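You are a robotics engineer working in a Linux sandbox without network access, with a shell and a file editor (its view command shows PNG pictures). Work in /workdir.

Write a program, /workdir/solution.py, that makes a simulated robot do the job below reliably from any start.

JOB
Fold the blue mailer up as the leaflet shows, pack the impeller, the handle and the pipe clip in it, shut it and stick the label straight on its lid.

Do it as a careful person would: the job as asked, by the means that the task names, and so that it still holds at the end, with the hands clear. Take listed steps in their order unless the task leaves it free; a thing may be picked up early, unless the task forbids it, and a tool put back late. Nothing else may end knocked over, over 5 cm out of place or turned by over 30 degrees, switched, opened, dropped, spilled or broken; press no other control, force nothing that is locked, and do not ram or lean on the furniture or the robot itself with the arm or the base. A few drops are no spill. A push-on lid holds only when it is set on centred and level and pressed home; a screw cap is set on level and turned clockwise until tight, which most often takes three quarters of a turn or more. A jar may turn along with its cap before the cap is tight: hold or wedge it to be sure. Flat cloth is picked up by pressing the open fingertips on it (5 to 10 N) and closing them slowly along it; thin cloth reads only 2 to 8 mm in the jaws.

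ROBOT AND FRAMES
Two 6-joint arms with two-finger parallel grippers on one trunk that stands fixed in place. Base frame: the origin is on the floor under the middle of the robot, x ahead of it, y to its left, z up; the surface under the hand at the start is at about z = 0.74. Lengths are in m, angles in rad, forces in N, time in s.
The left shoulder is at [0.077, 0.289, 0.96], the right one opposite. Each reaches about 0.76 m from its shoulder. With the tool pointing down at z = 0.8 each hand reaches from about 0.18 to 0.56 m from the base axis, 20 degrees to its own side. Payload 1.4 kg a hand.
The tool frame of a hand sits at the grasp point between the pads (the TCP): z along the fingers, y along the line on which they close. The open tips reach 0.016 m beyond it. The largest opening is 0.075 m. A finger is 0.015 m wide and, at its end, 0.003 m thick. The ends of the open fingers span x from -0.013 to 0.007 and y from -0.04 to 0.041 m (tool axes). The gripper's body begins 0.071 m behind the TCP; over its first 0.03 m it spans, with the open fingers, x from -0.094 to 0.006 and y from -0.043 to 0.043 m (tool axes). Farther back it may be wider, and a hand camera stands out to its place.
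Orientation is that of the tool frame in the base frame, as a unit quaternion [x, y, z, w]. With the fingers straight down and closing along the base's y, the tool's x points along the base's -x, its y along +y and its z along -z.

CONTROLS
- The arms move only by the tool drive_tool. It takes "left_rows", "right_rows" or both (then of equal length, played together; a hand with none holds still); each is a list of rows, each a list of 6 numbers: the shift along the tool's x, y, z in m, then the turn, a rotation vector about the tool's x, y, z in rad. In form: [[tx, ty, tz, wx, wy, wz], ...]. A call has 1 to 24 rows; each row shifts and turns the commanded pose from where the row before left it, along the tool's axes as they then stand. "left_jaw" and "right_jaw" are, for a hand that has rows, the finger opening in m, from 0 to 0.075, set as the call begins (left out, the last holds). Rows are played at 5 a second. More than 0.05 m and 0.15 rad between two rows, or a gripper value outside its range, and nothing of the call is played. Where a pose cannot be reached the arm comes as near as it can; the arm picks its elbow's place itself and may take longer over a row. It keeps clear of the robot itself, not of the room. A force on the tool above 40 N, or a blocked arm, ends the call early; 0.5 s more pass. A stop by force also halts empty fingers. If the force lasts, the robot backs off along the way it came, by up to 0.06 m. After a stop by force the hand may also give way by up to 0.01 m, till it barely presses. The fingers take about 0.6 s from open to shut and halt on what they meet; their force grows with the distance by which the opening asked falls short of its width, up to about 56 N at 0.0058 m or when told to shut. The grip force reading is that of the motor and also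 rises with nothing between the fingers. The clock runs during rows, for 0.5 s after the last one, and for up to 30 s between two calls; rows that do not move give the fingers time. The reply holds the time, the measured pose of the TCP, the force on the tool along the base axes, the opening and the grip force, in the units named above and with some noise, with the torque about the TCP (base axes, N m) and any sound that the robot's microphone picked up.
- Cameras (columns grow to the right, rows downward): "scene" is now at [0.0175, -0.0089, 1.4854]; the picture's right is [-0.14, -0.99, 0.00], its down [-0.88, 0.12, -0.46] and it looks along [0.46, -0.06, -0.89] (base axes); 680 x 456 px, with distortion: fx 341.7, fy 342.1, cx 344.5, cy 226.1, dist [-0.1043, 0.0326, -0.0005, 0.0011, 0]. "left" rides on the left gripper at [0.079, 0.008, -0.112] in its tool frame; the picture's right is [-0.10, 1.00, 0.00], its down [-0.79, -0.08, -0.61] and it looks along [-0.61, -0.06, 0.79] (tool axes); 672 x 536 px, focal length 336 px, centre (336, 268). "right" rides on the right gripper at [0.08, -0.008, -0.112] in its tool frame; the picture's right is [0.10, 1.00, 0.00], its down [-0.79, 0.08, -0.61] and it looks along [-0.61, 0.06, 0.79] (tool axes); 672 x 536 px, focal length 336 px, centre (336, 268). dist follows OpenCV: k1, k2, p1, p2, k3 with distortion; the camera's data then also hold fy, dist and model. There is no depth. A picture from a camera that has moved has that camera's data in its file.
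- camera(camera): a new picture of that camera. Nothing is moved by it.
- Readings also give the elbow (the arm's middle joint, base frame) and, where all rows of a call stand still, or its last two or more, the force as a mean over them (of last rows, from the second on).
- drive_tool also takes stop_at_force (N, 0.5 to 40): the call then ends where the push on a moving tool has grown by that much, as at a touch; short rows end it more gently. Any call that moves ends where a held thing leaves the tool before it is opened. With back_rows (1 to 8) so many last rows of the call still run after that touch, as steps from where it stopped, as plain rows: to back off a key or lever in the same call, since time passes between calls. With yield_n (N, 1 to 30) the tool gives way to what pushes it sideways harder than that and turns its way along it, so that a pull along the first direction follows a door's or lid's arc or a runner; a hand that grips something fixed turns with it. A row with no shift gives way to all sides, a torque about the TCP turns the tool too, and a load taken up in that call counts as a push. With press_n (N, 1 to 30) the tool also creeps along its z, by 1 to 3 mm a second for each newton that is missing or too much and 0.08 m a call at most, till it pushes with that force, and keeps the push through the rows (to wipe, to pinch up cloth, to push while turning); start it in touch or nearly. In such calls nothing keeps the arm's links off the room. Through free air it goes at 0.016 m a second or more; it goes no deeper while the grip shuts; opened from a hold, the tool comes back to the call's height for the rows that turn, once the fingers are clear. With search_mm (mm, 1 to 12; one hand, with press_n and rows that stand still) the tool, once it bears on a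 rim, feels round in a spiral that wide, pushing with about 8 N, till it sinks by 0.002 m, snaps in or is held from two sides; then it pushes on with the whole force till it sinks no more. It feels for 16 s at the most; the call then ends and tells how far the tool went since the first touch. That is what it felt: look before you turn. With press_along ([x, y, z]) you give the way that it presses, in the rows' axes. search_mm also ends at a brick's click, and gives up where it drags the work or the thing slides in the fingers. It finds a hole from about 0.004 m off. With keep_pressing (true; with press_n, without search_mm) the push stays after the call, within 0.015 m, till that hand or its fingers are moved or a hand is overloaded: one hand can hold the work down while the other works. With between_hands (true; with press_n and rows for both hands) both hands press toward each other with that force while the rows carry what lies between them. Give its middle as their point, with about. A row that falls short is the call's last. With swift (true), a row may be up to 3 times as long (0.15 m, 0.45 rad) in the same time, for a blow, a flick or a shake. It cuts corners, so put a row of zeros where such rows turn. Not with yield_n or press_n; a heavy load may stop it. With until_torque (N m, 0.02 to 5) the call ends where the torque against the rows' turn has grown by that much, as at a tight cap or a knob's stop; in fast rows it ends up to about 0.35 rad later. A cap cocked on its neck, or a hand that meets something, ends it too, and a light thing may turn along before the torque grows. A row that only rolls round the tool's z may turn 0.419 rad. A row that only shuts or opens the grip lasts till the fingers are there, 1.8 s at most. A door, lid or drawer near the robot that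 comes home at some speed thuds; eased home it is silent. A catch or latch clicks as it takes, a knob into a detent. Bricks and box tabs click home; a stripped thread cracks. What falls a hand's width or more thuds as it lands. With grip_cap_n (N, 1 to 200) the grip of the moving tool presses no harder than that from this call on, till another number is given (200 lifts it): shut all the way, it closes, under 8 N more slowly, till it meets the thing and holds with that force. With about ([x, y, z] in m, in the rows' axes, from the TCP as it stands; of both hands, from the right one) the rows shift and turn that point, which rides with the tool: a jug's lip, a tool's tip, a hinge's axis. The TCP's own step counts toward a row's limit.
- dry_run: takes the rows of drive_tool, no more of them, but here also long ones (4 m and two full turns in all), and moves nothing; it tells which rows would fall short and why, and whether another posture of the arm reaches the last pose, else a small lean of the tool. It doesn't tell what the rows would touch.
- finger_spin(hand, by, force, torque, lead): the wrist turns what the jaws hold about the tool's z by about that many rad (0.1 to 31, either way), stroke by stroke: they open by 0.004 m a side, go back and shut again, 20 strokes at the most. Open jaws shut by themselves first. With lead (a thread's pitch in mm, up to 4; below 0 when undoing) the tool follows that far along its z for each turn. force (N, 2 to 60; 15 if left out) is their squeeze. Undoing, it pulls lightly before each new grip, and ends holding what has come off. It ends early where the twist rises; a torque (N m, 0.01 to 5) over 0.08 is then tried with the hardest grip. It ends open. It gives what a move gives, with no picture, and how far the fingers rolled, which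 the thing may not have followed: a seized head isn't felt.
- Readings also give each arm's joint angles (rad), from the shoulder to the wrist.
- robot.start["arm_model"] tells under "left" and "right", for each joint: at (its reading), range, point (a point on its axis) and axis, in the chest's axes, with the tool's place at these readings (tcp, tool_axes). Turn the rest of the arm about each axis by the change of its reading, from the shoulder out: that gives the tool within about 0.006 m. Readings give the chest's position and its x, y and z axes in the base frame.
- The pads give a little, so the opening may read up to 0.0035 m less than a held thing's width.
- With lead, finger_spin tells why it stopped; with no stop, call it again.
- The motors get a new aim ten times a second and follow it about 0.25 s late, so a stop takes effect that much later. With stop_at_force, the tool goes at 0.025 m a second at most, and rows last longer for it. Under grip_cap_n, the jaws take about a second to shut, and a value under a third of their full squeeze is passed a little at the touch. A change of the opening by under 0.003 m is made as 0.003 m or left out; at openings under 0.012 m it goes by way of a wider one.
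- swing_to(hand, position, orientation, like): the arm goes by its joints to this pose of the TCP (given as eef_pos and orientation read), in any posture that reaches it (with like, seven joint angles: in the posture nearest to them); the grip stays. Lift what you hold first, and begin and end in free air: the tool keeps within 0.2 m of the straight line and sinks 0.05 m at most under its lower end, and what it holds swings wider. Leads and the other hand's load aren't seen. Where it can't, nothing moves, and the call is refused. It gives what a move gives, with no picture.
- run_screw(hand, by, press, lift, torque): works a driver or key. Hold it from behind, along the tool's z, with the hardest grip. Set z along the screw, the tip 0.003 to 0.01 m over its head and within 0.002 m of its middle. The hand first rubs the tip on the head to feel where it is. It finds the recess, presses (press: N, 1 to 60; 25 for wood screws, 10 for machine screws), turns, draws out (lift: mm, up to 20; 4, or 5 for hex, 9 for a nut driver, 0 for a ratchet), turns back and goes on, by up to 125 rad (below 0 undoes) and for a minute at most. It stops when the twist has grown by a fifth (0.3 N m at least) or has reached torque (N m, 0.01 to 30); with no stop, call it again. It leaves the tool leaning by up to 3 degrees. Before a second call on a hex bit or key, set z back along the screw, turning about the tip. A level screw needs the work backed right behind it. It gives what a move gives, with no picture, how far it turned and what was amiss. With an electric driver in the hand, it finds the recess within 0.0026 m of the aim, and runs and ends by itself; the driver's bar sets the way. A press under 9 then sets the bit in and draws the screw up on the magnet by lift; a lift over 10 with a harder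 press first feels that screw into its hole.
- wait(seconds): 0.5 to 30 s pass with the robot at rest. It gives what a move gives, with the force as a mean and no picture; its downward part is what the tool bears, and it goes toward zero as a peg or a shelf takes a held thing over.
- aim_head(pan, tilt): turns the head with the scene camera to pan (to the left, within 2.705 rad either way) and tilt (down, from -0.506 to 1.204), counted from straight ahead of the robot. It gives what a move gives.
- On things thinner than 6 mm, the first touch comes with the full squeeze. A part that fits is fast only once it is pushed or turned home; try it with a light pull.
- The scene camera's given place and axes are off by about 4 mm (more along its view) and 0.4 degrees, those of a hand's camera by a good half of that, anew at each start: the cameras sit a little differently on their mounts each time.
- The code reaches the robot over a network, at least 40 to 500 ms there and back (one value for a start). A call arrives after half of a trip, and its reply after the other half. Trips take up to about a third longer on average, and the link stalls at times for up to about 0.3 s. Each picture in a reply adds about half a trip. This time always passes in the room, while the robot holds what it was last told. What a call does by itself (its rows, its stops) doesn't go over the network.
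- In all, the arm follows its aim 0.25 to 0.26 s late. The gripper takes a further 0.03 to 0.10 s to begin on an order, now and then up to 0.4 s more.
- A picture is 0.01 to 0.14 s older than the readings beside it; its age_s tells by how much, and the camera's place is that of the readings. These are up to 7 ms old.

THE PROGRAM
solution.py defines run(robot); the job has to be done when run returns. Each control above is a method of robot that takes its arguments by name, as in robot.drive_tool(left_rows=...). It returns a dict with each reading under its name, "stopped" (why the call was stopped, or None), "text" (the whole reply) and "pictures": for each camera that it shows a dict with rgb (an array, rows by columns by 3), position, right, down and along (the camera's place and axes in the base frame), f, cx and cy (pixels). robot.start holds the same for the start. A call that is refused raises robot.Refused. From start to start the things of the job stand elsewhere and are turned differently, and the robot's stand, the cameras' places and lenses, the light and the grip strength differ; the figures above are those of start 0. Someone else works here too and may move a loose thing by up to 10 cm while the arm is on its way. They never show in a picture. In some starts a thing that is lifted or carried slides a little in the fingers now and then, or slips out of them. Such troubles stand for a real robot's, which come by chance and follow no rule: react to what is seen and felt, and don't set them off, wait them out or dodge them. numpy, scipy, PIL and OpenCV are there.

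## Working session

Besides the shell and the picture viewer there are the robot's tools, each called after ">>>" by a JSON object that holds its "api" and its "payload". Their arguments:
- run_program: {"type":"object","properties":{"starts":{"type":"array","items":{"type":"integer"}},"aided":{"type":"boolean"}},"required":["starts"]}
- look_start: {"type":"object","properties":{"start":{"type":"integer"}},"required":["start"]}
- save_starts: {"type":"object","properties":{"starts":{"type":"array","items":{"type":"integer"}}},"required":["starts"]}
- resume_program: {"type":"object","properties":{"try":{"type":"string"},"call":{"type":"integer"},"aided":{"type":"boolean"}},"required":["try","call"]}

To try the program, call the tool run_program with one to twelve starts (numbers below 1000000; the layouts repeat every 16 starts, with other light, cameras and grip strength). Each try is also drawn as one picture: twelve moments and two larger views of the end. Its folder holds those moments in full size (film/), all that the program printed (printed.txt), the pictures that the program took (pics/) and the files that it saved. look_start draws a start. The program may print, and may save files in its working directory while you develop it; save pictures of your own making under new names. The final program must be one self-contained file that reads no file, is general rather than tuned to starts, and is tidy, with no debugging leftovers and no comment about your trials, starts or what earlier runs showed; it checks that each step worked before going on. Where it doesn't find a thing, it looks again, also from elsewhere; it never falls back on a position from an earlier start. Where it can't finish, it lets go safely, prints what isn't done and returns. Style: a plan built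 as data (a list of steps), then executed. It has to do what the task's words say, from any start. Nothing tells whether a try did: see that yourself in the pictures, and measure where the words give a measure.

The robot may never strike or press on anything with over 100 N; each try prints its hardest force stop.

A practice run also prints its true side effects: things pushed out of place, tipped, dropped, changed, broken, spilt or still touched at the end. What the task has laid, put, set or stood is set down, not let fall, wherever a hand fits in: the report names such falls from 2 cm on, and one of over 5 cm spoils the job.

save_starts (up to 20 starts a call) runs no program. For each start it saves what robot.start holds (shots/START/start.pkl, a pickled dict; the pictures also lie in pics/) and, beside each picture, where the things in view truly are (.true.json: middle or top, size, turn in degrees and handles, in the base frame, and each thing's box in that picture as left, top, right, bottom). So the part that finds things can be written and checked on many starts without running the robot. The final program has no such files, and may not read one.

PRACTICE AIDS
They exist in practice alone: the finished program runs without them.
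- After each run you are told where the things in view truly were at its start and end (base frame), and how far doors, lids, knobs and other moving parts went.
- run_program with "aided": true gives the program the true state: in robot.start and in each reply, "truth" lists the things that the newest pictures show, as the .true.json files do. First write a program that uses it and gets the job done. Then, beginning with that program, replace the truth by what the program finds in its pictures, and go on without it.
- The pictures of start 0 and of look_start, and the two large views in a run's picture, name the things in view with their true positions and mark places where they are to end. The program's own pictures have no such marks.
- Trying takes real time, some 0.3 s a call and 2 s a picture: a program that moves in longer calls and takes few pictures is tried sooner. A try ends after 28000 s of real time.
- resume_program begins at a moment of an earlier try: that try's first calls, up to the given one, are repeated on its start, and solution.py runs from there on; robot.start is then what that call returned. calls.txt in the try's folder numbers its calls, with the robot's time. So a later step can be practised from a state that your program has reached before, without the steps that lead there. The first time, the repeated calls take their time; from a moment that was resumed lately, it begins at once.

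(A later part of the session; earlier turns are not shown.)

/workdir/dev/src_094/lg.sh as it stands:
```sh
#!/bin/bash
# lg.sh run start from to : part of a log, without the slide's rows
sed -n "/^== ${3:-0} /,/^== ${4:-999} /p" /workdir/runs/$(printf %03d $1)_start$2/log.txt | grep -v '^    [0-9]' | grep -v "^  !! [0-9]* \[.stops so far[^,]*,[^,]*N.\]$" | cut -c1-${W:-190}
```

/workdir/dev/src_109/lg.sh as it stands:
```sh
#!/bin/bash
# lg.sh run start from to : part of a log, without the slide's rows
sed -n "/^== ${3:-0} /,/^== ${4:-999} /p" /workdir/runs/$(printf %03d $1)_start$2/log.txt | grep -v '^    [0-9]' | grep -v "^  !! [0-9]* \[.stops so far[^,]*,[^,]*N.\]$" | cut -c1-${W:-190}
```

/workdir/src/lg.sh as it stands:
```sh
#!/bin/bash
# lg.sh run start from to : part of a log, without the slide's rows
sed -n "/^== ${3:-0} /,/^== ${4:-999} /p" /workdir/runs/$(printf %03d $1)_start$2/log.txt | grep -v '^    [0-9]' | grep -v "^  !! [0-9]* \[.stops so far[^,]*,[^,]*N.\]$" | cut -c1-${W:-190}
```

>>> {"api": "run_program", "payload": {"starts": [161,162,163,164,165,166,167,168,169,170,173,175], "aided": true}}

```text
start 161: the program ran to its end; ended at 1681 s after 827 calls; force stops 0; side effects: none; picture: runs/111_start161/film.png
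truly, at the start (base frame, m): blue mailer middle [0.305, -0.021, 0.741], turned -112.0 degrees; impeller middle [0.258, 0.278, 0.748], turned -168.0 degrees; blue mailer inside top [0.309, -0.023, 0.743], turned -112.0 degrees; handle middle [0.361, 0.253, 0.748], turned 154.0 degrees; pipe clip middle [0.545, 0.149, 0.748], turned -111.0 degrees; label middle [0.518, -0.318, 0.815], turned -99.0 degrees; blue mailer left inner wall middle [0.38, 0.161, 0.741], turned to 0.0 degrees (shut 90.0, open 0.0); blue mailer right outer wall middle [0.259, -0.134, 0.741], turned to -0.0 degrees (shut 90.0, open 0.0); blue mailer back wall middle [0.389, -0.056, 0.741], turned to -0.0 degrees (shut 90.0, open 0.0); blue mailer right back ear middle [0.346, -0.157, 0.741], turned to 0.0 degrees (shut 90.0, open 0.0); blue mailer left wall top middle [0.366, 0.127, 0.741], turned to 0.0 degrees (shut 90.0, open 0.0); blue mailer right wall top middle [0.245, -0.169, 0.741], turned to 0.0 degrees (shut 90.0, open 0.0); blue mailer left outer wall middle [0.352, 0.092, 0.741], turned to -0.0 degrees (shut 90.0, open 0.0); blue mailer front wall middle [0.222, 0.013, 0.741], turned to 0.0 degrees (shut 90.0, open 0.0); blue mailer right front ear middle [0.181, -0.089, 0.741], turned to -0.0 degrees (shut 90.0, open 0.0); blue mailer left front ear middle [0.265, 0.115, 0.741], turned to -0.0 degrees (shut 90.0, open 0.0)
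truly, at the end (base frame, m): label middle [0.372, 0.007, 0.81], turned -64.0 degrees; blue mailer left wall top middle [0.322, 0.101, 0.809], turned to 91.0 degrees (shut 90.0, open 0.0); label feeder middle [0.555, -0.323, 0.777], turned -99.0 degrees; blue mailer left outer wall middle [0.32, 0.104, 0.776], turned to 89.6 degrees (shut 90.0, open 0.0); blue mailer left lid wing middle [0.327, 0.094, 0.783], turned to 90.0 degrees (shut 90.0, open 0.0)
truly, parts that move: blue mailer left inner wall turns from 90 (shut) to 0 (open) degrees: 0 at the start, 0 to 107.5 on the way, 88.4 at the end; blue mailer right outer wall turns from 90 (shut) to 0 (open) degrees: -0 at the start, -0 to 90.4 on the way, 89.6 at the end; blue mailer back wall turns from 90 (shut) to 0 (open) degrees: -0 at the start, -0 to 146.7 on the way, 90.9 at the end; blue mailer right back ear turns from 90 (shut) to 0 (open) degrees: 0 at the start, -24.8 to 149.2 on the way, 90 at the end; blue mailer left wall top turns from 90 (shut) to 0 (open) degrees: 0 at the start, -0.1 to 98.9 on the way, 91 at the end; blue mailer right wall top turns from 90 (shut) to 0 (open) degrees: 0 at the start, -0.1 to 99.8 on the way, 90.5 at the end; blue mailer left outer wall turns from 90 (shut) to 0 (open) degrees: -0 at the start, -0.2 to 90.4 on the way, 89.6 at the end; blue mailer front wall turns from 90 (shut) to 0 (open) degrees: 0 at the start, 0 to 97.2 on the way, 89.4 at the end
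END 56 827

start 162: the program ran to its end; ended at 1556 s after 830 calls; force stops 0; side effects: none; picture: runs/111_start162/film.png
truly, at the start (base frame, m): blue mailer middle [0.491, -0.005, 0.741], turned -152.0 degrees; impeller middle [0.389, 0.212, 0.748], turned 159.0 degrees; blue mailer inside top [0.493, -0.008, 0.743], turned -152.0 degrees; handle middle [0.272, 0.103, 0.748], turned 155.0 degrees; pipe clip middle [0.468, 0.338, 0.748], turned -101.0 degrees; label middle [0.272, -0.371, 0.815], turned -97.0 degrees; blue mailer right inner wall middle [0.318, -0.097, 0.741], turned to 0.0 degrees (shut 90.0, open 0.0); blue mailer right wall top middle [0.35, -0.08, 0.741], turned to 0.0 degrees (shut 90.0, open 0.0); blue mailer right outer wall middle [0.383, -0.062, 0.741], turned to -0.0 degrees (shut 90.0, open 0.0); blue mailer right front ear middle [0.352, 0.022, 0.741], turned to -0.0 degrees (shut 90.0, open 0.0); blue mailer right back ear middle [0.436, -0.135, 0.741], turned to 0.0 degrees (shut 90.0, open 0.0); blue mailer front wall middle [0.449, 0.075, 0.741], turned to 0.0 degrees (shut 90.0, open 0.0); blue mailer right lid wing middle [0.486, -0.211, 0.741], turned to 0.0 degrees (shut 90.0, open 0.0); blue mailer back wall middle [0.534, -0.085, 0.741], turned to -0.0 degrees (shut 90.0, open 0.0); label feeder middle [0.309, -0.376, 0.777], turned -97.0 degrees; blue mailer left front ear middle [0.547, 0.126, 0.741], turned to -0.0 degrees (shut 90.0, open 0.0)
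truly, at the end (base frame, m): label middle [0.376, 0.0, 0.809], turned -64.0 degrees; label feeder middle [0.31, -0.376, 0.777], turned -97.0 degrees; blue mailer left wall top middle [0.332, 0.096, 0.809], turned to 92.6 degrees (shut 90.0, open 0.0); blue mailer left outer wall middle [0.33, 0.099, 0.776], turned to 89.6 degrees (shut 90.0, open 0.0); blue mailer left lid wing middle [0.337, 0.088, 0.782], turned to 92.4 degrees (shut 90.0, open 0.0)
truly, parts that move: blue mailer right inner wall turns from 90 (shut) to 0 (open) degrees: 0 at the start, 0 to 107.1 on the way, 89.2 at the end; blue mailer right wall top turns from 90 (shut) to 0 (open) degrees: 0 at the start, 0 to 99.7 on the way, 90.2 at the end; blue mailer right outer wall turns from 90 (shut) to 0 (open) degrees: -0 at the start, -0 to 90.4 on the way, 89.6 at the end; blue mailer right front ear turns from 90 (shut) to 0 (open) degrees: -0 at the start, -0 to 144.2 on the way, 89.5 at the end; blue mailer right back ear turns from 90 (shut) to 0 (open) degrees: 0 at the start, -30 to 152.4 on the way, 89.5 at the end; blue mailer front wall turns from 90 (shut) to 0 (open) degrees: 0 at the start, 0 to 97.9 on the way, 89.4 at the end; blue mailer right lid wing turns from 90 (shut) to 0 (open) degrees: 0 at the start, 0 to 156.9 on the way, 92.9 at the end; blue mailer back wall turns from 90 (shut) to 0 (open) degrees: -0 at the start, -0 to 148.7 on the way, 91 at the end
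END 56 830

start 163: the program ran to its end; ended at 1654 s after 846 calls; force stops 1, the hardest at 40 N; side effects: wp label feed tipped; wp label is still touched; picture: runs/111_start163/film.png
truly, at the start (base frame, m): blue mailer middle [0.396, -0.176, 0.741], turned -97.0 degrees; impeller middle [0.326, 0.134, 0.748], turned 138.0 degrees; blue mailer inside top [0.399, -0.176, 0.743], turned -97.0 degrees; handle middle [0.576, 0.087, 0.748], turned 37.0 degrees; pipe clip middle [0.463, 0.238, 0.748], turned 154.0 degrees; label middle [0.588, -0.528, 0.815], turned -54.0 degrees; blue mailer right front ear middle [0.293, -0.274, 0.741], turned to -0.0 degrees (shut 90.0, open 0.0); blue mailer front wall middle [0.306, -0.164, 0.741], turned to 0.0 degrees (shut 90.0, open 0.0); blue mailer right outer wall middle [0.38, -0.297, 0.741], turned to -0.0 degrees (shut 90.0, open 0.0); blue mailer right wall top middle [0.375, -0.334, 0.741], turned to 0.0 degrees (shut 90.0, open 0.0); blue mailer right inner wall middle [0.371, -0.371, 0.741], turned to 0.0 degrees (shut 90.0, open 0.0); blue mailer right back ear middle [0.47, -0.296, 0.741], turned to 0.0 degrees (shut 90.0, open 0.0); blue mailer back wall middle [0.485, -0.187, 0.741], turned to -0.0 degrees (shut 90.0, open 0.0); blue mailer left front ear middle [0.321, -0.055, 0.741], turned to -0.0 degrees (shut 90.0, open 0.0); blue mailer left outer wall middle [0.411, -0.054, 0.741], turned to -0.0 degrees (shut 90.0, open 0.0); blue mailer left back ear middle [0.498, -0.078, 0.741], turned to 0.0 degrees (shut 90.0, open 0.0)
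truly, at the end (base frame, m): label middle [0.306, -0.397, 1.091], turned -9.0 degrees; blue mailer left wall top middle [0.352, 0.098, 0.809], turned to 91.1 degrees (shut 90.0, open 0.0); blue mailer left outer wall middle [0.35, 0.101, 0.776], turned to 89.6 degrees (shut 90.0, open 0.0); blue mailer left lid wing middle [0.357, 0.09, 0.782], turned to 91.3 degrees (shut 90.0, open 0.0)
truly, parts that move: blue mailer right front ear turns from 90 (shut) to 0 (open) degrees: -0 at the start, -0 to 142.5 on the way, 89.5 at the end; blue mailer front wall turns from 90 (shut) to 0 (open) degrees: 0 at the start, 0 to 89.5 on the way, 89.2 at the end; blue mailer right outer wall turns from 90 (shut) to 0 (open) degrees: -0 at the start, -0 to 90.4 on the way, 89.6 at the end; blue mailer right wall top turns from 90 (shut) to 0 (open) degrees: 0 at the start, -0.1 to 99.8 on the way, 90.6 at the end; blue mailer right inner wall turns from 90 (shut) to 0 (open) degrees: 0 at the start, 0 to 105.1 on the way, 88.8 at the end; blue mailer right back ear turns from 90 (shut) to 0 (open) degrees: 0 at the start, -19.9 to 150.1 on the way, 90 at the end; blue mailer back wall turns from 90 (shut) to 0 (open) degrees: -0 at the start, -0 to 144.9 on the way, 91.1 at the end; blue mailer left front ear turns from 90 (shut) to 0 (open) degrees: -0 at the start, -0 to 145 on the way, 89.5 at the end
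EXC 55 @797 the move was cut short: stopped in row 12 (right hand): the held thing left the tool; the commanded pose is no ['lay_label', 'travel', 'move']
EXC 55 @806 the move was cut short: stopped in row 3 (right hand): the force on the tool passed its limit at 40 N (the rea ['lay_label', 'travel', 'move']
EXC 55 @821 the mailer isn't where it should be ['lay_label', 'watch', 'look']
EXC 55 @840 the mailer isn't where it should be ['lay_label', 'watch', 'look']
END 55 846

start 164: the program ran to its end; ended at 1674 s after 809 calls; force stops 0; side effects: none; picture: runs/111_start164/film.png
truly, at the start (base frame, m): blue mailer middle [0.387, -0.105, 0.741], turned -117.0 degrees; impeller middle [0.372, 0.144, 0.748], turned -23.0 degrees; blue mailer inside top [0.39, -0.107, 0.743], turned -117.0 degrees; handle middle [0.475, 0.181, 0.748], turned 29.0 degrees; pipe clip middle [0.334, 0.232, 0.748], turned 53.0 degrees; label middle [0.343, -0.389, 0.815], turned -93.0 degrees; blue mailer front wall middle [0.306, -0.064, 0.741], turned to 0.0 degrees (shut 90.0, open 0.0); blue mailer right front ear middle [0.257, -0.163, 0.741], turned to -0.0 degrees (shut 90.0, open 0.0); blue mailer right outer wall middle [0.331, -0.214, 0.741], turned to -0.0 degrees (shut 90.0, open 0.0); blue mailer right wall top middle [0.314, -0.248, 0.741], turned to 0.0 degrees (shut 90.0, open 0.0); blue mailer back wall middle [0.468, -0.146, 0.741], turned to -0.0 degrees (shut 90.0, open 0.0); blue mailer left front ear middle [0.357, 0.033, 0.741], turned to -0.0 degrees (shut 90.0, open 0.0); blue mailer right inner wall middle [0.298, -0.281, 0.741], turned to 0.0 degrees (shut 90.0, open 0.0); blue mailer right back ear middle [0.416, -0.244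, 0.741], turned to 0.0 degrees (shut 90.0, open 0.0); blue mailer left outer wall middle [0.442, 0.004, 0.741], turned to -0.0 degrees (shut 90.0, open 0.0); blue mailer left wall top middle [0.459, 0.037, 0.741], turned to 0.0 degrees (shut 90.0, open 0.0)
truly, at the end (base frame, m): label middle [0.387, -0.001, 0.809], turned -66.0 degrees; label feeder middle [0.381, -0.391, 0.777], turned -93.0 degrees; blue mailer left wall top middle [0.34, 0.095, 0.81], turned to 90.0 degrees (shut 90.0, open 0.0); blue mailer left outer wall middle [0.339, 0.098, 0.776], turned to 89.6 degrees (shut 90.0, open 0.0); blue mailer left lid wing middle [0.345, 0.088, 0.782], turned to 89.8 degrees (shut 90.0, open 0.0)
truly, parts that move: blue mailer front wall turns from 90 (shut) to 0 (open) degrees: 0 at the start, 0 to 96.1 on the way, 89.4 at the end; blue mailer right front ear turns from 90 (shut) to 0 (open) degrees: -0 at the start, -0 to 141.4 on the way, 89.5 at the end; blue mailer right outer wall turns from 90 (shut) to 0 (open) degrees: -0 at the start, -0 to 90.4 on the way, 89.6 at the end; blue mailer right wall top turns from 90 (shut) to 0 (open) degrees: 0 at the start, -0.1 to 99.6 on the way, 90.1 at the end; blue mailer back wall turns from 90 (shut) to 0 (open) degrees: -0 at the start, -0 to 143.1 on the way, 91 at the end; blue mailer left front ear turns from 90 (shut) to 0 (open) degrees: -0 at the start, -0 to 142 on the way, 89.5 at the end; blue mailer right inner wall turns from 90 (shut) to 0 (open) degrees: 0 at the start, 0 to 107.5 on the way, 89.3 at the end; blue mailer right back ear turns from 90 (shut) to 0 (open) degrees: 0 at the start, -14.5 to 154.4 on the way, 89.5 at the end
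EXC 38 @497 the move was cut short: stopped in row 7 (left hand): the held thing left the tool; the commanded pose is now  ['pack', 'move', 'play']
END 56 809

start 165: the program ran to its end; ended at 1856 s after 846 calls; force stops 0; side effects: none; picture: runs/111_start165/film.png
truly, at the start (base frame, m): blue mailer middle [0.327, -0.083, 0.741], turned -104.0 degrees; impeller middle [0.507, 0.085, 0.748], turned 26.0 degrees; blue mailer inside top [0.331, -0.084, 0.743], turned -104.0 degrees; handle middle [0.43, 0.287, 0.748], turned 113.0 degrees; pipe clip middle [0.514, 0.286, 0.748], turned 140.0 degrees; label middle [0.462, -0.372, 0.815], turned -58.0 degrees; blue mailer left inner wall middle [0.375, 0.108, 0.741], turned to 0.0 degrees (shut 90.0, open 0.0); blue mailer left wall top middle [0.366, 0.072, 0.741], turned to 0.0 degrees (shut 90.0, open 0.0); blue mailer left front ear middle [0.267, 0.045, 0.741], turned to -0.0 degrees (shut 90.0, open 0.0); blue mailer left outer wall middle [0.357, 0.036, 0.741], turned to -0.0 degrees (shut 90.0, open 0.0); blue mailer front wall middle [0.239, -0.061, 0.741], turned to 0.0 degrees (shut 90.0, open 0.0); blue mailer right outer wall middle [0.297, -0.202, 0.741], turned to -0.0 degrees (shut 90.0, open 0.0); blue mailer back wall middle [0.415, -0.105, 0.741], turned to -0.0 degrees (shut 90.0, open 0.0); blue mailer right front ear middle [0.213, -0.168, 0.741], turned to -0.0 degrees (shut 90.0, open 0.0); blue mailer right back ear middle [0.386, -0.212, 0.741], turned to 0.0 degrees (shut 90.0, open 0.0); blue mailer right wall top middle [0.288, -0.238, 0.741], turned to 0.0 degrees (shut 90.0, open 0.0)
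truly, at the end (base frame, m): label middle [0.39, -0.001, 0.809], turned -62.0 degrees; label feeder middle [0.494, -0.352, 0.777], turned -58.0 degrees; blue mailer left wall top middle [0.336, 0.1, 0.809], turned to 92.4 degrees (shut 90.0, open 0.0); blue mailer left outer wall middle [0.335, 0.103, 0.776], turned to 89.6 degrees (shut 90.0, open 0.0); blue mailer left lid wing middle [0.342, 0.093, 0.783], turned to 91.6 degrees (shut 90.0, open 0.0); blue mailer left inner wall middle [0.338, 0.096, 0.776], turned to 87.0 degrees (shut 90.0, open 0.0)
truly, parts that move: blue mailer left inner wall turns from 90 (shut) to 0 (open) degrees: 0 at the start, 0 to 107.5 on the way, 87 at the end; blue mailer left wall top turns from 90 (shut) to 0 (open) degrees: 0 at the start, -0.1 to 99.1 on the way, 92.4 at the end; blue mailer left front ear turns from 90 (shut) to 0 (open) degrees: -0 at the start, -0 to 144.9 on the way, 89.5 at the end; blue mailer left outer wall turns from 90 (shut) to 0 (open) degrees: -0 at the start, -0.2 to 90.4 on the way, 89.6 at the end; blue mailer front wall turns from 90 (shut) to 0 (open) degrees: 0 at the start, 0 to 98.1 on the way, 89.4 at the end; blue mailer right outer wall turns from 90 (shut) to 0 (open) degrees: -0 at the start, -0 to 90.4 on the way, 89.6 at the end; blue mailer back wall turns from 90 (shut) to 0 (open) degrees: -0 at the start, -0 to 145.2 on the way, 90.9 at the end; blue mailer right front ear turns from 90 (shut) to 0 (open) degrees: -0 at the start, -0 to 146.6 on the way, 89.5 at the end
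END 56 846

start 166: the program ran to its end; ended at 1523 s after 795 calls; force stops 0; side effects: none; picture: runs/111_start166/film.png
truly, at the start (base frame, m): blue mailer middle [0.298, -0.04, 0.741], turned -103.0 degrees; impeller middle [0.482, 0.077, 0.748], turned -128.0 degrees; blue mailer inside top [0.302, -0.041, 0.743], turned -103.0 degrees; handle middle [0.444, 0.295, 0.748], turned 140.0 degrees; pipe clip middle [0.552, 0.167, 0.748], turned 65.0 degrees; label middle [0.382, -0.415, 0.815], turned -125.0 degrees; blue mailer right outer wall middle [0.27, -0.16, 0.741], turned to -0.0 degrees (shut 90.0, open 0.0); blue mailer right wall top middle [0.262, -0.196, 0.741], turned to 0.0 degrees (shut 90.0, open 0.0); blue mailer right back ear middle [0.36, -0.167, 0.741], turned to 0.0 degrees (shut 90.0, open 0.0); blue mailer right inner wall middle [0.254, -0.232, 0.741], turned to 0.0 degrees (shut 90.0, open 0.0); blue mailer right front ear middle [0.186, -0.128, 0.741], turned to -0.0 degrees (shut 90.0, open 0.0); blue mailer back wall middle [0.386, -0.061, 0.741], turned to -0.0 degrees (shut 90.0, open 0.0); blue mailer front wall middle [0.21, -0.02, 0.741], turned to 0.0 degrees (shut 90.0, open 0.0); blue mailer right lid wing middle [0.45, -0.18, 0.741], turned to 0.0 degrees (shut 90.0, open 0.0); blue mailer lid middle [0.473, -0.08, 0.741], turned to -0.0 degrees (shut 90.0, open 0.0); blue mailer left back ear middle [0.409, 0.047, 0.741], turned to 0.0 degrees (shut 90.0, open 0.0)
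truly, at the end (base frame, m): label middle [0.388, 0.002, 0.809], turned -63.0 degrees; label feeder middle [0.413, -0.437, 0.777], turned -125.0 degrees; blue mailer left wall top middle [0.341, 0.094, 0.809], turned to 92.1 degrees (shut 90.0, open 0.0); blue mailer left outer wall middle [0.34, 0.097, 0.776], turned to 89.6 degrees (shut 90.0, open 0.0); blue mailer left lid wing middle [0.347, 0.087, 0.782], turned to 91.5 degrees (shut 90.0, open 0.0)
truly, parts that move: blue mailer right outer wall turns from 90 (shut) to 0 (open) degrees: -0 at the start, -0 to 90.4 on the way, 89.6 at the end; blue mailer right wall top turns from 90 (shut) to 0 (open) degrees: 0 at the start, -0.1 to 99.6 on the way, 89.8 at the end; blue mailer right back ear turns from 90 (shut) to 0 (open) degrees: 0 at the start, -19.9 to 155.4 on the way, 90 at the end; blue mailer right inner wall turns from 90 (shut) to 0 (open) degrees: 0 at the start, 0 to 110.4 on the way, 89.6 at the end; blue mailer right front ear turns from 90 (shut) to 0 (open) degrees: -0 at the start, -0 to 149.2 on the way, 89.5 at the end; blue mailer back wall turns from 90 (shut) to 0 (open) degrees: -0 at the start, -0 to 145 on the way, 90.9 at the end; blue mailer front wall turns from 90 (shut) to 0 (open) degrees: 0 at the start, 0 to 98.3 on the way, 89.4 at the end; blue mailer right lid wing turns from 90 (shut) to 0 (open) degrees: 0 at the start, 0 to 154.3 on the way, 90.7 at the end
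END 56 795

start 167: the program ran to its end; ended at 1603 s after 814 calls; force stops 0; side effects: none; picture: runs/111_start167/film.png
truly, at the start (base frame, m): blue mailer middle [0.322, -0.021, 0.741], turned -147.0 degrees; impeller middle [0.215, 0.322, 0.748], turned -173.0 degrees; blue mailer inside top [0.324, -0.025, 0.743], turned -147.0 degrees; handle middle [0.4, 0.29, 0.748], turned 112.0 degrees; pipe clip middle [0.52, 0.246, 0.748], turned 114.0 degrees; label middle [0.475, -0.358, 0.815], turned -67.0 degrees; blue mailer back wall middle [0.371, -0.098, 0.741], turned to -0.0 degrees (shut 90.0, open 0.0); blue mailer right back ear middle [0.277, -0.156, 0.741], turned to 0.0 degrees (shut 90.0, open 0.0); blue mailer right outer wall middle [0.219, -0.088, 0.741], turned to -0.0 degrees (shut 90.0, open 0.0); blue mailer left front ear middle [0.366, 0.113, 0.741], turned to -0.0 degrees (shut 90.0, open 0.0); blue mailer lid middle [0.419, -0.172, 0.741], turned to -0.0 degrees (shut 90.0, open 0.0); blue mailer front wall middle [0.273, 0.054, 0.741], turned to 0.0 degrees (shut 90.0, open 0.0); blue mailer left back ear middle [0.462, -0.037, 0.741], turned to 0.0 degrees (shut 90.0, open 0.0); blue mailer right wall top middle [0.187, -0.108, 0.741], turned to -0.0 degrees (shut 90.0, open 0.0); blue mailer left outer wall middle [0.425, 0.045, 0.741], turned to -0.0 degrees (shut 90.0, open 0.0); blue mailer right lid wing middle [0.333, -0.228, 0.741], turned to 0.0 degrees (shut 90.0, open 0.0)
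truly, at the end (base frame, m): label middle [0.388, 0.011, 0.81], turned -61.0 degrees; label feeder middle [0.51, -0.344, 0.777], turned -67.0 degrees; blue mailer left wall top middle [0.333, 0.103, 0.809], turned to 92.2 degrees (shut 90.0, open 0.0); blue mailer left outer wall middle [0.332, 0.106, 0.776], turned to 89.6 degrees (shut 90.0, open 0.0); blue mailer left lid wing middle [0.339, 0.096, 0.783], turned to 91.6 degrees (shut 90.0, open 0.0); blue mailer left inner wall middle [0.335, 0.1, 0.776], turned to 87.2 degrees (shut 90.0, open 0.0)
truly, parts that move: blue mailer back wall turns from 90 (shut) to 0 (open) degrees: -0 at the start, -0 to 143.7 on the way, 90.9 at the end; blue mailer right back ear turns from 90 (shut) to 0 (open) degrees: 0 at the start, -16.5 to 150.9 on the way, 90 at the end; blue mailer right outer wall turns from 90 (shut) to 0 (open) degrees: -0 at the start, -0.1 to 90.4 on the way, 89.6 at the end; blue mailer left front ear turns from 90 (shut) to 0 (open) degrees: -0 at the start, -0 to 142.6 on the way, 89.5 at the end; blue mailer lid turns from 90 (shut) to 0 (open) degrees: -0 at the start, -3.4 to 91.5 on the way, 90.3 at the end; blue mailer front wall turns from 90 (shut) to 0 (open) degrees: 0 at the start, 0 to 97.5 on the way, 89.4 at the end; blue mailer left back ear turns from 90 (shut) to 0 (open) degrees: 0 at the start, -16.5 to 144.5 on the way, 89.5 at the end; blue mailer right wall top turns from 90 (shut) to 0 (open) degrees: -0 at the start, -0.1 to 99.8 on the way, 91.5 at the end
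END 56 814

start 168: the program ran to its end; ended at 1766 s after 905 calls; force stops 0; side effects: none; picture: runs/111_start168/film.png
truly, at the start (base frame, m): blue mailer middle [0.389, -0.215, 0.741], turned -65.0 degrees; impeller middle [0.295, 0.108, 0.748], turned 57.0 degrees; blue mailer inside top [0.392, -0.213, 0.743], turned -65.0 degrees; handle middle [0.472, 0.091, 0.748], turned -36.0 degrees; pipe clip middle [0.343, 0.243, 0.748], turned -4.0 degrees; label middle [0.329, -0.518, 0.815], turned -65.0 degrees; blue mailer front wall middle [0.307, -0.252, 0.741], turned to 0.0 degrees (shut 90.0, open 0.0); blue mailer right front ear middle [0.353, -0.352, 0.741], turned to -0.0 degrees (shut 90.0, open 0.0); blue mailer left inner wall middle [0.306, -0.036, 0.741], turned to 0.0 degrees (shut 90.0, open 0.0); blue mailer right outer wall middle [0.44, -0.326, 0.741], turned to -0.0 degrees (shut 90.0, open 0.0); blue mailer left wall top middle [0.322, -0.069, 0.741], turned to 0.0 degrees (shut 90.0, open 0.0); blue mailer right wall top middle [0.455, -0.36, 0.741], turned to 0.0 degrees (shut 90.0, open 0.0); blue mailer left outer wall middle [0.337, -0.103, 0.741], turned to -0.0 degrees (shut 90.0, open 0.0); blue mailer left front ear middle [0.262, -0.152, 0.741], turned to -0.0 degrees (shut 90.0, open 0.0); label feeder middle [0.363, -0.502, 0.777], turned -65.0 degrees; blue mailer right inner wall middle [0.471, -0.393, 0.741], turned to 0.0 degrees (shut 90.0, open 0.0)
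truly, at the end (base frame, m): label middle [0.419, 0.004, 0.809], turned -56.0 degrees; label feeder middle [0.363, -0.502, 0.777], turned -65.0 degrees; blue mailer left wall top middle [0.36, 0.091, 0.809], turned to 91.4 degrees (shut 90.0, open 0.0); blue mailer left outer wall middle [0.358, 0.094, 0.776], turned to 89.6 degrees (shut 90.0, open 0.0); blue mailer left lid wing middle [0.366, 0.086, 0.782], turned to 89.1 degrees (shut 90.0, open 0.0)
truly, parts that move: blue mailer front wall turns from 90 (shut) to 0 (open) degrees: 0 at the start, 0 to 98 on the way, 89.4 at the end; blue mailer right front ear turns from 90 (shut) to 0 (open) degrees: -0 at the start, -0 to 142.6 on the way, 89.5 at the end; blue mailer left inner wall turns from 90 (shut) to 0 (open) degrees: 0 at the start, -0.1 to 110 on the way, 88 at the end; blue mailer right outer wall turns from 90 (shut) to 0 (open) degrees: -0 at the start, -0 to 90.4 on the way, 89.6 at the end; blue mailer left wall top turns from 90 (shut) to 0 (open) degrees: 0 at the start, -0.1 to 99 on the way, 91.4 at the end; blue mailer right wall top turns from 90 (shut) to 0 (open) degrees: 0 at the start, -0.1 to 99.7 on the way, 90.4 at the end; blue mailer left outer wall turns from 90 (shut) to 0 (open) degrees: -0 at the start, -0.1 to 90.4 on the way, 89.6 at the end; blue mailer left front ear turns from 90 (shut) to 0 (open) degrees: -0 at the start, -0 to 149 on the way, 89.5 at the end
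EXC 55 @798 the mailer has been moved ['lay_label', 'watch', 'look']
END 56 905

start 169: the program ran to its end; ended at 1688 s after 821 calls; force stops 0; side effects: none; picture: runs/111_start169/film.png
truly, at the start (base frame, m): blue mailer middle [0.331, 0.04, 0.741], turned -94.0 degrees; impeller middle [0.332, 0.407, 0.748], turned 144.0 degrees; blue mailer inside top [0.335, 0.039, 0.743], turned -94.0 degrees; handle middle [0.434, 0.305, 0.748], turned 166.0 degrees; pipe clip middle [0.331, 0.327, 0.748], turned -89.0 degrees; label middle [0.4, -0.236, 0.815], turned -110.0 degrees; blue mailer right front ear middle [0.234, -0.064, 0.741], turned to -0.0 degrees (shut 90.0, open 0.0); blue mailer right outer wall middle [0.322, -0.083, 0.741], turned to -0.0 degrees (shut 90.0, open 0.0); blue mailer front wall middle [0.241, 0.046, 0.741], turned to 0.0 degrees (shut 90.0, open 0.0); blue mailer right wall top middle [0.319, -0.12, 0.741], turned to 0.0 degrees (shut 90.0, open 0.0); blue mailer right inner wall middle [0.317, -0.156, 0.741], turned to 0.0 degrees (shut 90.0, open 0.0); blue mailer right back ear middle [0.412, -0.077, 0.741], turned to 0.0 degrees (shut 90.0, open 0.0); blue mailer back wall middle [0.421, 0.033, 0.741], turned to -0.0 degrees (shut 90.0, open 0.0); blue mailer left inner wall middle [0.345, 0.236, 0.741], turned to 0.0 degrees (shut 90.0, open 0.0); blue mailer left front ear middle [0.25, 0.156, 0.741], turned to -0.0 degrees (shut 90.0, open 0.0); blue mailer left wall top middle [0.343, 0.199, 0.741], turned to 0.0 degrees (shut 90.0, open 0.0)
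truly, at the end (base frame, m): label middle [0.383, 0.087, 0.81], turned -63.0 degrees; blue mailer left wall top middle [0.336, 0.181, 0.809], turned to 90.4 degrees (shut 90.0, open 0.0); label feeder middle [0.435, -0.249, 0.777], turned -110.0 degrees; blue mailer left outer wall middle [0.335, 0.184, 0.776], turned to 89.6 degrees (shut 90.0, open 0.0); blue mailer left inner wall middle [0.338, 0.177, 0.776], turned to 89.0 degrees (shut 90.0, open 0.0); blue mailer lid middle [0.375, 0.105, 0.808], turned to 90.7 degrees (shut 90.0, open 0.0); blue mailer back wall middle [0.425, 0.13, 0.776], turned to 90.9 degrees (shut 90.0, open 0.0); blue mailer tuck flap middle [0.327, 0.08, 0.776], turned to 89.0 degrees (shut 90.0, open 0.0); blue mailer front wall middle [0.324, 0.079, 0.775], turned to 89.4 degrees (shut 90.0, open 0.0)
truly, parts that move: blue mailer right front ear turns from 90 (shut) to 0 (open) degrees: -0 at the start, -0 to 140.9 on the way, 89.5 at the end; blue mailer right outer wall turns from 90 (shut) to 0 (open) degrees: -0 at the start, -0.1 to 90.4 on the way, 89.6 at the end; blue mailer front wall turns from 90 (shut) to 0 (open) degrees: 0 at the start, 0 to 94.7 on the way, 89.4 at the end; blue mailer right wall top turns from 90 (shut) to 0 (open) degrees: 0 at the start, -0.1 to 99.8 on the way, 90 at the end; blue mailer right inner wall turns from 90 (shut) to 0 (open) degrees: 0 at the start, 0 to 110.2 on the way, 89.4 at the end; blue mailer right back ear turns from 90 (shut) to 0 (open) degrees: 0 at the start, -26.2 to 149.1 on the way, 90 at the end; blue mailer back wall turns from 90 (shut) to 0 (open) degrees: -0 at the start, -0 to 147.2 on the way, 90.9 at the end; blue mailer left inner wall turns from 90 (shut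) to 0 (open) degrees: 0 at the start, 0 to 107.8 on the way, 89 at the end
END 56 821

start 170: the program ran to its end; ended at 1775 s after 876 calls; force stops 0; side effects: none; picture: runs/111_start170/film.png
truly, at the start (base frame, m): blue mailer middle [0.331, -0.155, 0.741], turned -114.0 degrees; impeller middle [0.284, 0.184, 0.748], turned 34.0 degrees; blue mailer inside top [0.335, -0.157, 0.743], turned -114.0 degrees; handle middle [0.396, 0.206, 0.748], turned 20.0 degrees; pipe clip middle [0.441, 0.113, 0.748], turned -170.0 degrees; label middle [0.483, -0.459, 0.815], turned -53.0 degrees; blue mailer back wall middle [0.414, -0.192, 0.741], turned to -0.0 degrees (shut 90.0, open 0.0); blue mailer right outer wall middle [0.282, -0.267, 0.741], turned to -0.0 degrees (shut 90.0, open 0.0); blue mailer right back ear middle [0.368, -0.292, 0.741], turned to 0.0 degrees (shut 90.0, open 0.0); blue mailer right wall top middle [0.266, -0.301, 0.741], turned to 0.0 degrees (shut 90.0, open 0.0); blue mailer front wall middle [0.248, -0.119, 0.741], turned to 0.0 degrees (shut 90.0, open 0.0); blue mailer right front ear middle [0.205, -0.22, 0.741], turned to -0.0 degrees (shut 90.0, open 0.0); blue mailer right inner wall middle [0.252, -0.335, 0.741], turned to 0.0 degrees (shut 90.0, open 0.0); blue mailer lid middle [0.495, -0.228, 0.741], turned to -0.0 degrees (shut 90.0, open 0.0); blue mailer left back ear middle [0.457, -0.091, 0.741], turned to 0.0 degrees (shut 90.0, open 0.0); blue mailer right lid wing middle [0.454, -0.321, 0.741], turned to 0.0 degrees (shut 90.0, open 0.0)
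truly, at the end (base frame, m): label middle [0.419, -0.005, 0.81], turned -55.0 degrees; label feeder middle [0.513, -0.436, 0.777], turned -53.0 degrees; blue mailer left wall top middle [0.359, 0.082, 0.81], turned to 79.3 degrees (shut 90.0, open 0.0); blue mailer left outer wall middle [0.357, 0.085, 0.776], turned to 89.7 degrees (shut 90.0, open 0.0); blue mailer left lid wing middle [0.365, 0.075, 0.783], turned to 92.6 degrees (shut 90.0, open 0.0)
truly, parts that move: blue mailer back wall turns from 90 (shut) to 0 (open) degrees: -0 at the start, -0 to 144.8 on the way, 90.9 at the end; blue mailer right outer wall turns from 90 (shut) to 0 (open) degrees: -0 at the start, -0 to 90.4 on the way, 89.6 at the end; blue mailer right back ear turns from 90 (shut) to 0 (open) degrees: 0 at the start, -19.7 to 158.1 on the way, 90 at the end; blue mailer right wall top turns from 90 (shut) to 0 (open) degrees: 0 at the start, -0.1 to 99.4 on the way, 90.4 at the end; blue mailer front wall turns from 90 (shut) to 0 (open) degrees: 0 at the start, 0 to 97.4 on the way, 89.4 at the end; blue mailer right front ear turns from 90 (shut) to 0 (open) degrees: -0 at the start, -0 to 144 on the way, 89.5 at the end; blue mailer right inner wall turns from 90 (shut) to 0 (open) degrees: 0 at the start, 0 to 109.4 on the way, 89 at the end; blue mailer lid turns from 90 (shut) to 0 (open) degrees: -0 at the start, -3.1 to 91.5 on the way, 90.8 at the end
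EXC 55 @771 the mailer has been moved ['lay_label', 'watch', 'look']
END 56 876

start 173: the program ran to its end; ended at 1717 s after 898 calls; force stops 0; side effects: none; picture: runs/111_start173/film.png
truly, at the start (base frame, m): blue mailer middle [0.436, -0.102, 0.741], turned -61.0 degrees; impeller middle [0.325, 0.299, 0.748], turned 6.0 degrees; blue mailer inside top [0.44, -0.1, 0.743], turned -61.0 degrees; handle middle [0.377, 0.19, 0.748], turned 14.0 degrees; pipe clip middle [0.589, 0.167, 0.748], turned -139.0 degrees; label middle [0.536, -0.405, 0.815], turned -83.0 degrees; blue mailer left inner wall middle [0.341, 0.07, 0.741], turned to 0.0 degrees (shut 90.0, open 0.0); blue mailer left wall top middle [0.358, 0.038, 0.741], turned to 0.0 degrees (shut 90.0, open 0.0); blue mailer left outer wall middle [0.377, 0.005, 0.741], turned to -0.0 degrees (shut 90.0, open 0.0); blue mailer left back ear middle [0.461, 0.038, 0.741], turned to 0.0 degrees (shut 90.0, open 0.0); blue mailer left front ear middle [0.305, -0.049, 0.741], turned to -0.0 degrees (shut 90.0, open 0.0); label feeder middle [0.573, -0.4, 0.777], turned -83.0 degrees; blue mailer left lid wing middle [0.543, 0.075, 0.741], turned to 0.0 degrees (shut 90.0, open 0.0); blue mailer right front ear middle [0.412, -0.241, 0.741], turned to -0.0 degrees (shut 90.0, open 0.0); blue mailer back wall middle [0.515, -0.058, 0.741], turned to -0.0 degrees (shut 90.0, open 0.0); blue mailer front wall middle [0.357, -0.145, 0.741], turned to 0.0 degrees (shut 90.0, open 0.0)
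truly, at the end (base frame, m): label middle [0.399, -0.004, 0.81], turned -65.0 degrees; label feeder middle [0.573, -0.4, 0.777], turned -83.0 degrees; blue mailer left wall top middle [0.351, 0.093, 0.809], turned to 91.5 degrees (shut 90.0, open 0.0); blue mailer left outer wall middle [0.35, 0.096, 0.776], turned to 89.6 degrees (shut 90.0, open 0.0); blue mailer left lid wing middle [0.357, 0.085, 0.783], turned to 92.4 degrees (shut 90.0, open 0.0)
truly, parts that move: blue mailer left inner wall turns from 90 (shut) to 0 (open) degrees: 0 at the start, 0 to 110.7 on the way, 87.9 at the end; blue mailer left wall top turns from 90 (shut) to 0 (open) degrees: 0 at the start, -0.1 to 99 on the way, 91.5 at the end; blue mailer left outer wall turns from 90 (shut) to 0 (open) degrees: -0 at the start, -0 to 90.4 on the way, 89.6 at the end; blue mailer left back ear turns from 90 (shut) to 0 (open) degrees: 0 at the start, -27.7 to 139.5 on the way, 90 at the end; blue mailer left front ear turns from 90 (shut) to 0 (open) degrees: -0 at the start, -0 to 145.4 on the way, 89.5 at the end; blue mailer left lid wing turns from 90 (shut) to 0 (open) degrees: 0 at the start, 0 to 156.5 on the way, 92.4 at the end; blue mailer right front ear turns from 90 (shut) to 0 (open) degrees: -0 at the start, -0 to 142 on the way, 89.5 at the end; blue mailer back wall turns from 90 (shut) to 0 (open) degrees: -0 at the start, -0 to 147.7 on the way, 90.9 at the end
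END 56 898

start 175: the program ran to its end; ended at 1912 s after 933 calls; force stops 0; side effects: none; picture: runs/111_start175/film.png
truly, at the start (base frame, m): blue mailer middle [0.582, -0.053, 0.741], turned 98.0 degrees; impeller middle [0.429, 0.315, 0.748], turned 42.0 degrees; blue mailer inside top [0.578, -0.053, 0.743], turned 98.0 degrees; handle middle [0.537, 0.282, 0.748], turned -20.0 degrees; pipe clip middle [0.353, 0.228, 0.748], turned -85.0 degrees; label middle [0.389, -0.295, 0.815], turned -82.0 degrees; blue mailer tuck flap middle [0.32, -0.091, 0.741], turned to -0.0 degrees (shut 90.0, open 0.0); blue mailer lid middle [0.404, -0.079, 0.741], turned to -0.0 degrees (shut 90.0, open 0.0); blue mailer right lid wing middle [0.389, 0.022, 0.741], turned to 0.0 degrees (shut 90.0, open 0.0); blue mailer left lid wing middle [0.419, -0.18, 0.741], turned to 0.0 degrees (shut 90.0, open 0.0); blue mailer back wall middle [0.492, -0.066, 0.741], turned to -0.0 degrees (shut 90.0, open 0.0); blue mailer right back ear middle [0.477, 0.043, 0.741], turned to 0.0 degrees (shut 90.0, open 0.0); label feeder middle [0.426, -0.289, 0.777], turned -82.0 degrees; blue mailer left back ear middle [0.509, -0.175, 0.741], turned to 0.0 degrees (shut 90.0, open 0.0); blue mailer right outer wall middle [0.564, 0.068, 0.741], turned to -0.0 degrees (shut 90.0, open 0.0); blue mailer left outer wall middle [0.599, -0.174, 0.741], turned to -0.0 degrees (shut 90.0, open 0.0)
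truly, at the end (base frame, m): label middle [0.39, 0.034, 0.81], turned -71.0 degrees; label feeder middle [0.426, -0.289, 0.777], turned -82.0 degrees; blue mailer left wall top middle [0.346, 0.132, 0.809], turned to 91.4 degrees (shut 90.0, open 0.0); blue mailer left outer wall middle [0.345, 0.135, 0.776], turned to 89.6 degrees (shut 90.0, open 0.0); blue mailer left lid wing middle [0.35, 0.125, 0.783], turned to 89.5 degrees (shut 90.0, open 0.0); blue mailer lid middle [0.381, 0.054, 0.808], turned to 90.6 degrees (shut 90.0, open 0.0)
truly, parts that move: blue mailer tuck flap turns from 90 (shut) to 0 (open) degrees: -0 at the start, -0 to 130.9 on the way, 89 at the end; blue mailer lid turns from 90 (shut) to 0 (open) degrees: -0 at the start, -9.3 to 91.5 on the way, 90.6 at the end; blue mailer right lid wing turns from 90 (shut) to 0 (open) degrees: 0 at the start, 0 to 153.3 on the way, 90.5 at the end; blue mailer left lid wing turns from 90 (shut) to 0 (open) degrees: 0 at the start, 0 to 151.6 on the way, 89.5 at the end; blue mailer back wall turns from 90 (shut) to 0 (open) degrees: -0 at the start, -0 to 145 on the way, 90.9 at the end; blue mailer right back ear turns from 90 (shut) to 0 (open) degrees: 0 at the start, -20.3 to 155.6 on the way, 90 at the end; blue mailer left back ear turns from 90 (shut) to 0 (open) degrees: 0 at the start, -20.3 to 133.5 on the way, 89.5 at the end; blue mailer right outer wall turns from 90 (shut) to 0 (open) degrees: -0 at the start, -0 to 90.4 on the way, 89.6 at the end
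EXC 5 @126 the move was cut short: stopped in row 16 (right hand): the arm was blocked; the commanded pose is now the mea ['lay_out', 'shove', 'stroke']
END 56 933
```

```bash
cd /workdir/src; W=230 ./lg.sh 111 163 54; cat ../runs/111_start163/printed.txt | cut -c1-400; tail -62 ../runs/111_start163/calls.txt | cut -c1-140 | head -30
```

```text
== 54 take_label @775 t=1517 r-res [  2.2   6.6 -44.3  33.   17.4  -2.6]
back #778 box(389,21,26) e(-9,-3,-1) 
pinch 5.4 corner -1 rise 30 30 z [ 9.7 -2.6  0. ] x [ 2.6  9.7 -0. ] #779 
  label 0.70 [ -2.7 -22.1  -6.3] [ 7.7 -4.   3.2] #781 
  label 0.79 [ 5.9  4.6 -4.4] [-2.3  0.9  1.7] #784 
  strayed right [  8.6  16.4 -54.5  18.6  15.2  11.5] [ 1.2 -1.3 -0.3] #785 
at [ 16.1 -45.8  21.3] meant [ 14.7 -42.    9. ] #789 
shut [ 16.2 -40.6  14.8] L[ -62. -581.   79.] yaw10 t0 z[0.814, 0.824] f[0.618, -0.506, 0.777] #790 r:[ -70.5 -640.3   77.3] F[-2  5  0] j6.5/56 
peel [-1.9  4.7 -4.1] L[ -62. -581.   80.] yaw10 t0 z[0.814, 0.826] f[0.618, -0.506, 0.777] #791 r:[ -72.2 -633.3   73.1] F[ 3 -9 -4] j6.5/56 
peel [  1.9  -2.3 -14.1] L[ -63. -579.   81.] yaw9 t0 z[0.814, 0.827] f[0.616, -0.506, 0.777] #792 r:[ -74.  -637.4   81.6] F[  4 -10  -3] j6.1/56 
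peel [-11.3   0.5 -37.5] L[ -69. -568.   84.] yaw2 t1 z[0.816, 0.831] f[0.608, -0.503, 0.779] #793 r:[ -87.4 -625.    82. ] F[-2  7 -7] j5.5/56 
peel [ -7.5   4.9 -57.2] L[ -61. -565.   92.] yaw1 t8 z[0.821, 0.842] f[0.61, -0.5, 0.785] #794 r:[ -84.1 -622.9   95.5] F[ 0  8 -8] j4.8/56 
  label 0.42 [ 5.2 -0.8 10. ] [-0.1 -1.8 -1.6] #795 
== 55 lay_label @795 t=1547 r-res [ -12.8  -13.4 -109.    46.9 -106.5   23.1]
  !! 796 ['stopped in row 12 (right hand): the held thing left the tool; the commanded pose is now the measured one']
EXC 55 @797 the move was cut short: stopped in row 12 (right hand): the held thing left the tool; the commanded pose is no ['lay_label', 'travel', 'move']
Trouble in laying the label on the lid: the move was cut short: stopped in row 12 (right hand): the held thing left the tool; the commanded pose is now the measured one.
stock front89/? back90/? lid92/? tuck86/? lo89/89.6 lt89/91.1 li89/? lfe89/? lbe89/? lw91/91.3 ro90/? rt90/90.6 ri90/? rfe89/? rbe89/? rw91/? #804 
== 54 take_label @804 t=1566 r-res [ -42.2   38.5  -22.7    9.2  -28.  -106.9]
== 55 lay_label @804 t=1566 r-res [ -42.2   38.5  -22.7    9.2  -28.  -106.9]
  !! 805 ['stopped in row 3 (right hand): the force on the tool passed its limit at 40 N (the readings are from after the stop); the commanded pose is now the measured one']
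EXC 55 @806 the move was cut short: stopped in row 3 (right hand): the force on the tool passed its limit at 40 N (the rea ['lay_label', 'travel', 'move']
Trouble in laying the label on the lid: the move was cut short: stopped in row 3 (right hand): the force on the tool passed its limit at 40 N (the readings are from after the stop); the commanded pose is now the measured one.
stock front89/? back90/? lid94/? tuck85/? lo89/89.6 lt89/91.1 li89/? lfe89/? lbe89/? lw91/91.3 ro90/? rt90/? ri90/? rfe89/? rbe89/? rw91/? #812 
== 54 take_label @812 t=1580
== 55 lay_label @812 t=1580
  watch (np.float64(0.01656495784307144), np.float64(0.0011356957331105006)) (np.float64(0.008637185563823264), np.float32(0.9156543), np.int64(73), 113) #816 
  check 4 1 155 134 0.92 #821 box(389,21,26) e(-10,2,1) 
  look820 right 54/79 jump 2 agree 0.53
EXC 55 @821 the mailer isn't where it should be ['lay_label', 'watch', 'look']
Trouble in laying the label on the lid: the mailer isn't where it should be.
stock front89/? back90/? lid97/? tuck83/? lo89/89.6 lt89/91.1 li89/? lfe89/? lbe89/? lw91/91.3 ro90/? rt90/? ri90/? rfe89/? rbe89/? rw91/? #831 box(389,21,26) e(-9,-2,-1) 
== 54 take_label @831 t=1621
== 55 lay_label @831 t=1621
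  watch (np.float64(0.016427833642352042), np.float64(0.02126115846305255)) (np.float64(0.0013398200433178892), np.float32(0.9334493), np.int64(72), 108) #835 
  check 4 2 152 142 0.94 #840 box(389,21,26) e(-9,1,2) 
  look839 right 59/79 jump 1 agree 0.55
EXC 55 @840 the mailer isn't where it should be ['lay_label', 'watch', 'look']
Trouble in laying the label on the lid: the mailer isn't where it should be.
Not done: laying the label on the lid; pressing the label down.
END 55 846
EXC 55 @797 the move was cut short: stopped in row 12 (right hand): the held thing left the tool; the commanded pose is no ['lay_label', 'travel', 'move']
EXC 55 @806 the move was cut short: stopped in row 3 (right hand): the force on the tool passed its limit at 40 N (the rea ['lay_label', 'travel', 'move']
EXC 55 @821 the mailer isn't where it should be ['lay_label', 'watch', 'look']
EXC 55 @840 the mailer isn't where it should be ['lay_label', 'watch', 'look']
END 55 846
785 1530.9 s drive_tool
786 1531.7 s swing_to
787 1532.9 s drive_tool
788 1533.9 s drive_tool
789 1534.9 s drive_tool
790 1537.6 s drive_tool
791 1539.6 s drive_tool
792 1541.6 s drive_tool
793 1544.0 s drive_tool
794 1546.9 s drive_tool
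795 1547.0 s camera
796 1550.3 s drive_tool
797 1551.3 s drive_tool
798 1552.5 s drive_tool
799 1553.7 s drive_tool
800 1557.8 s drive_tool
801 1557.9 s camera
802 1562.3 s drive_tool
803 1562.4 s camera
804 1566.4 s drive_tool
805 1567.6 s drive_tool
806 1568.6 s drive_tool
807 1569.8 s drive_tool
808 1571.3 s drive_tool
809 1571.4 s camera
810 1575.8 s drive_tool
811 1575.9 s camera
812 1579.9 s drive_tool
813 1585.0 s drive_tool
814 1590.0 s drive_tool
```

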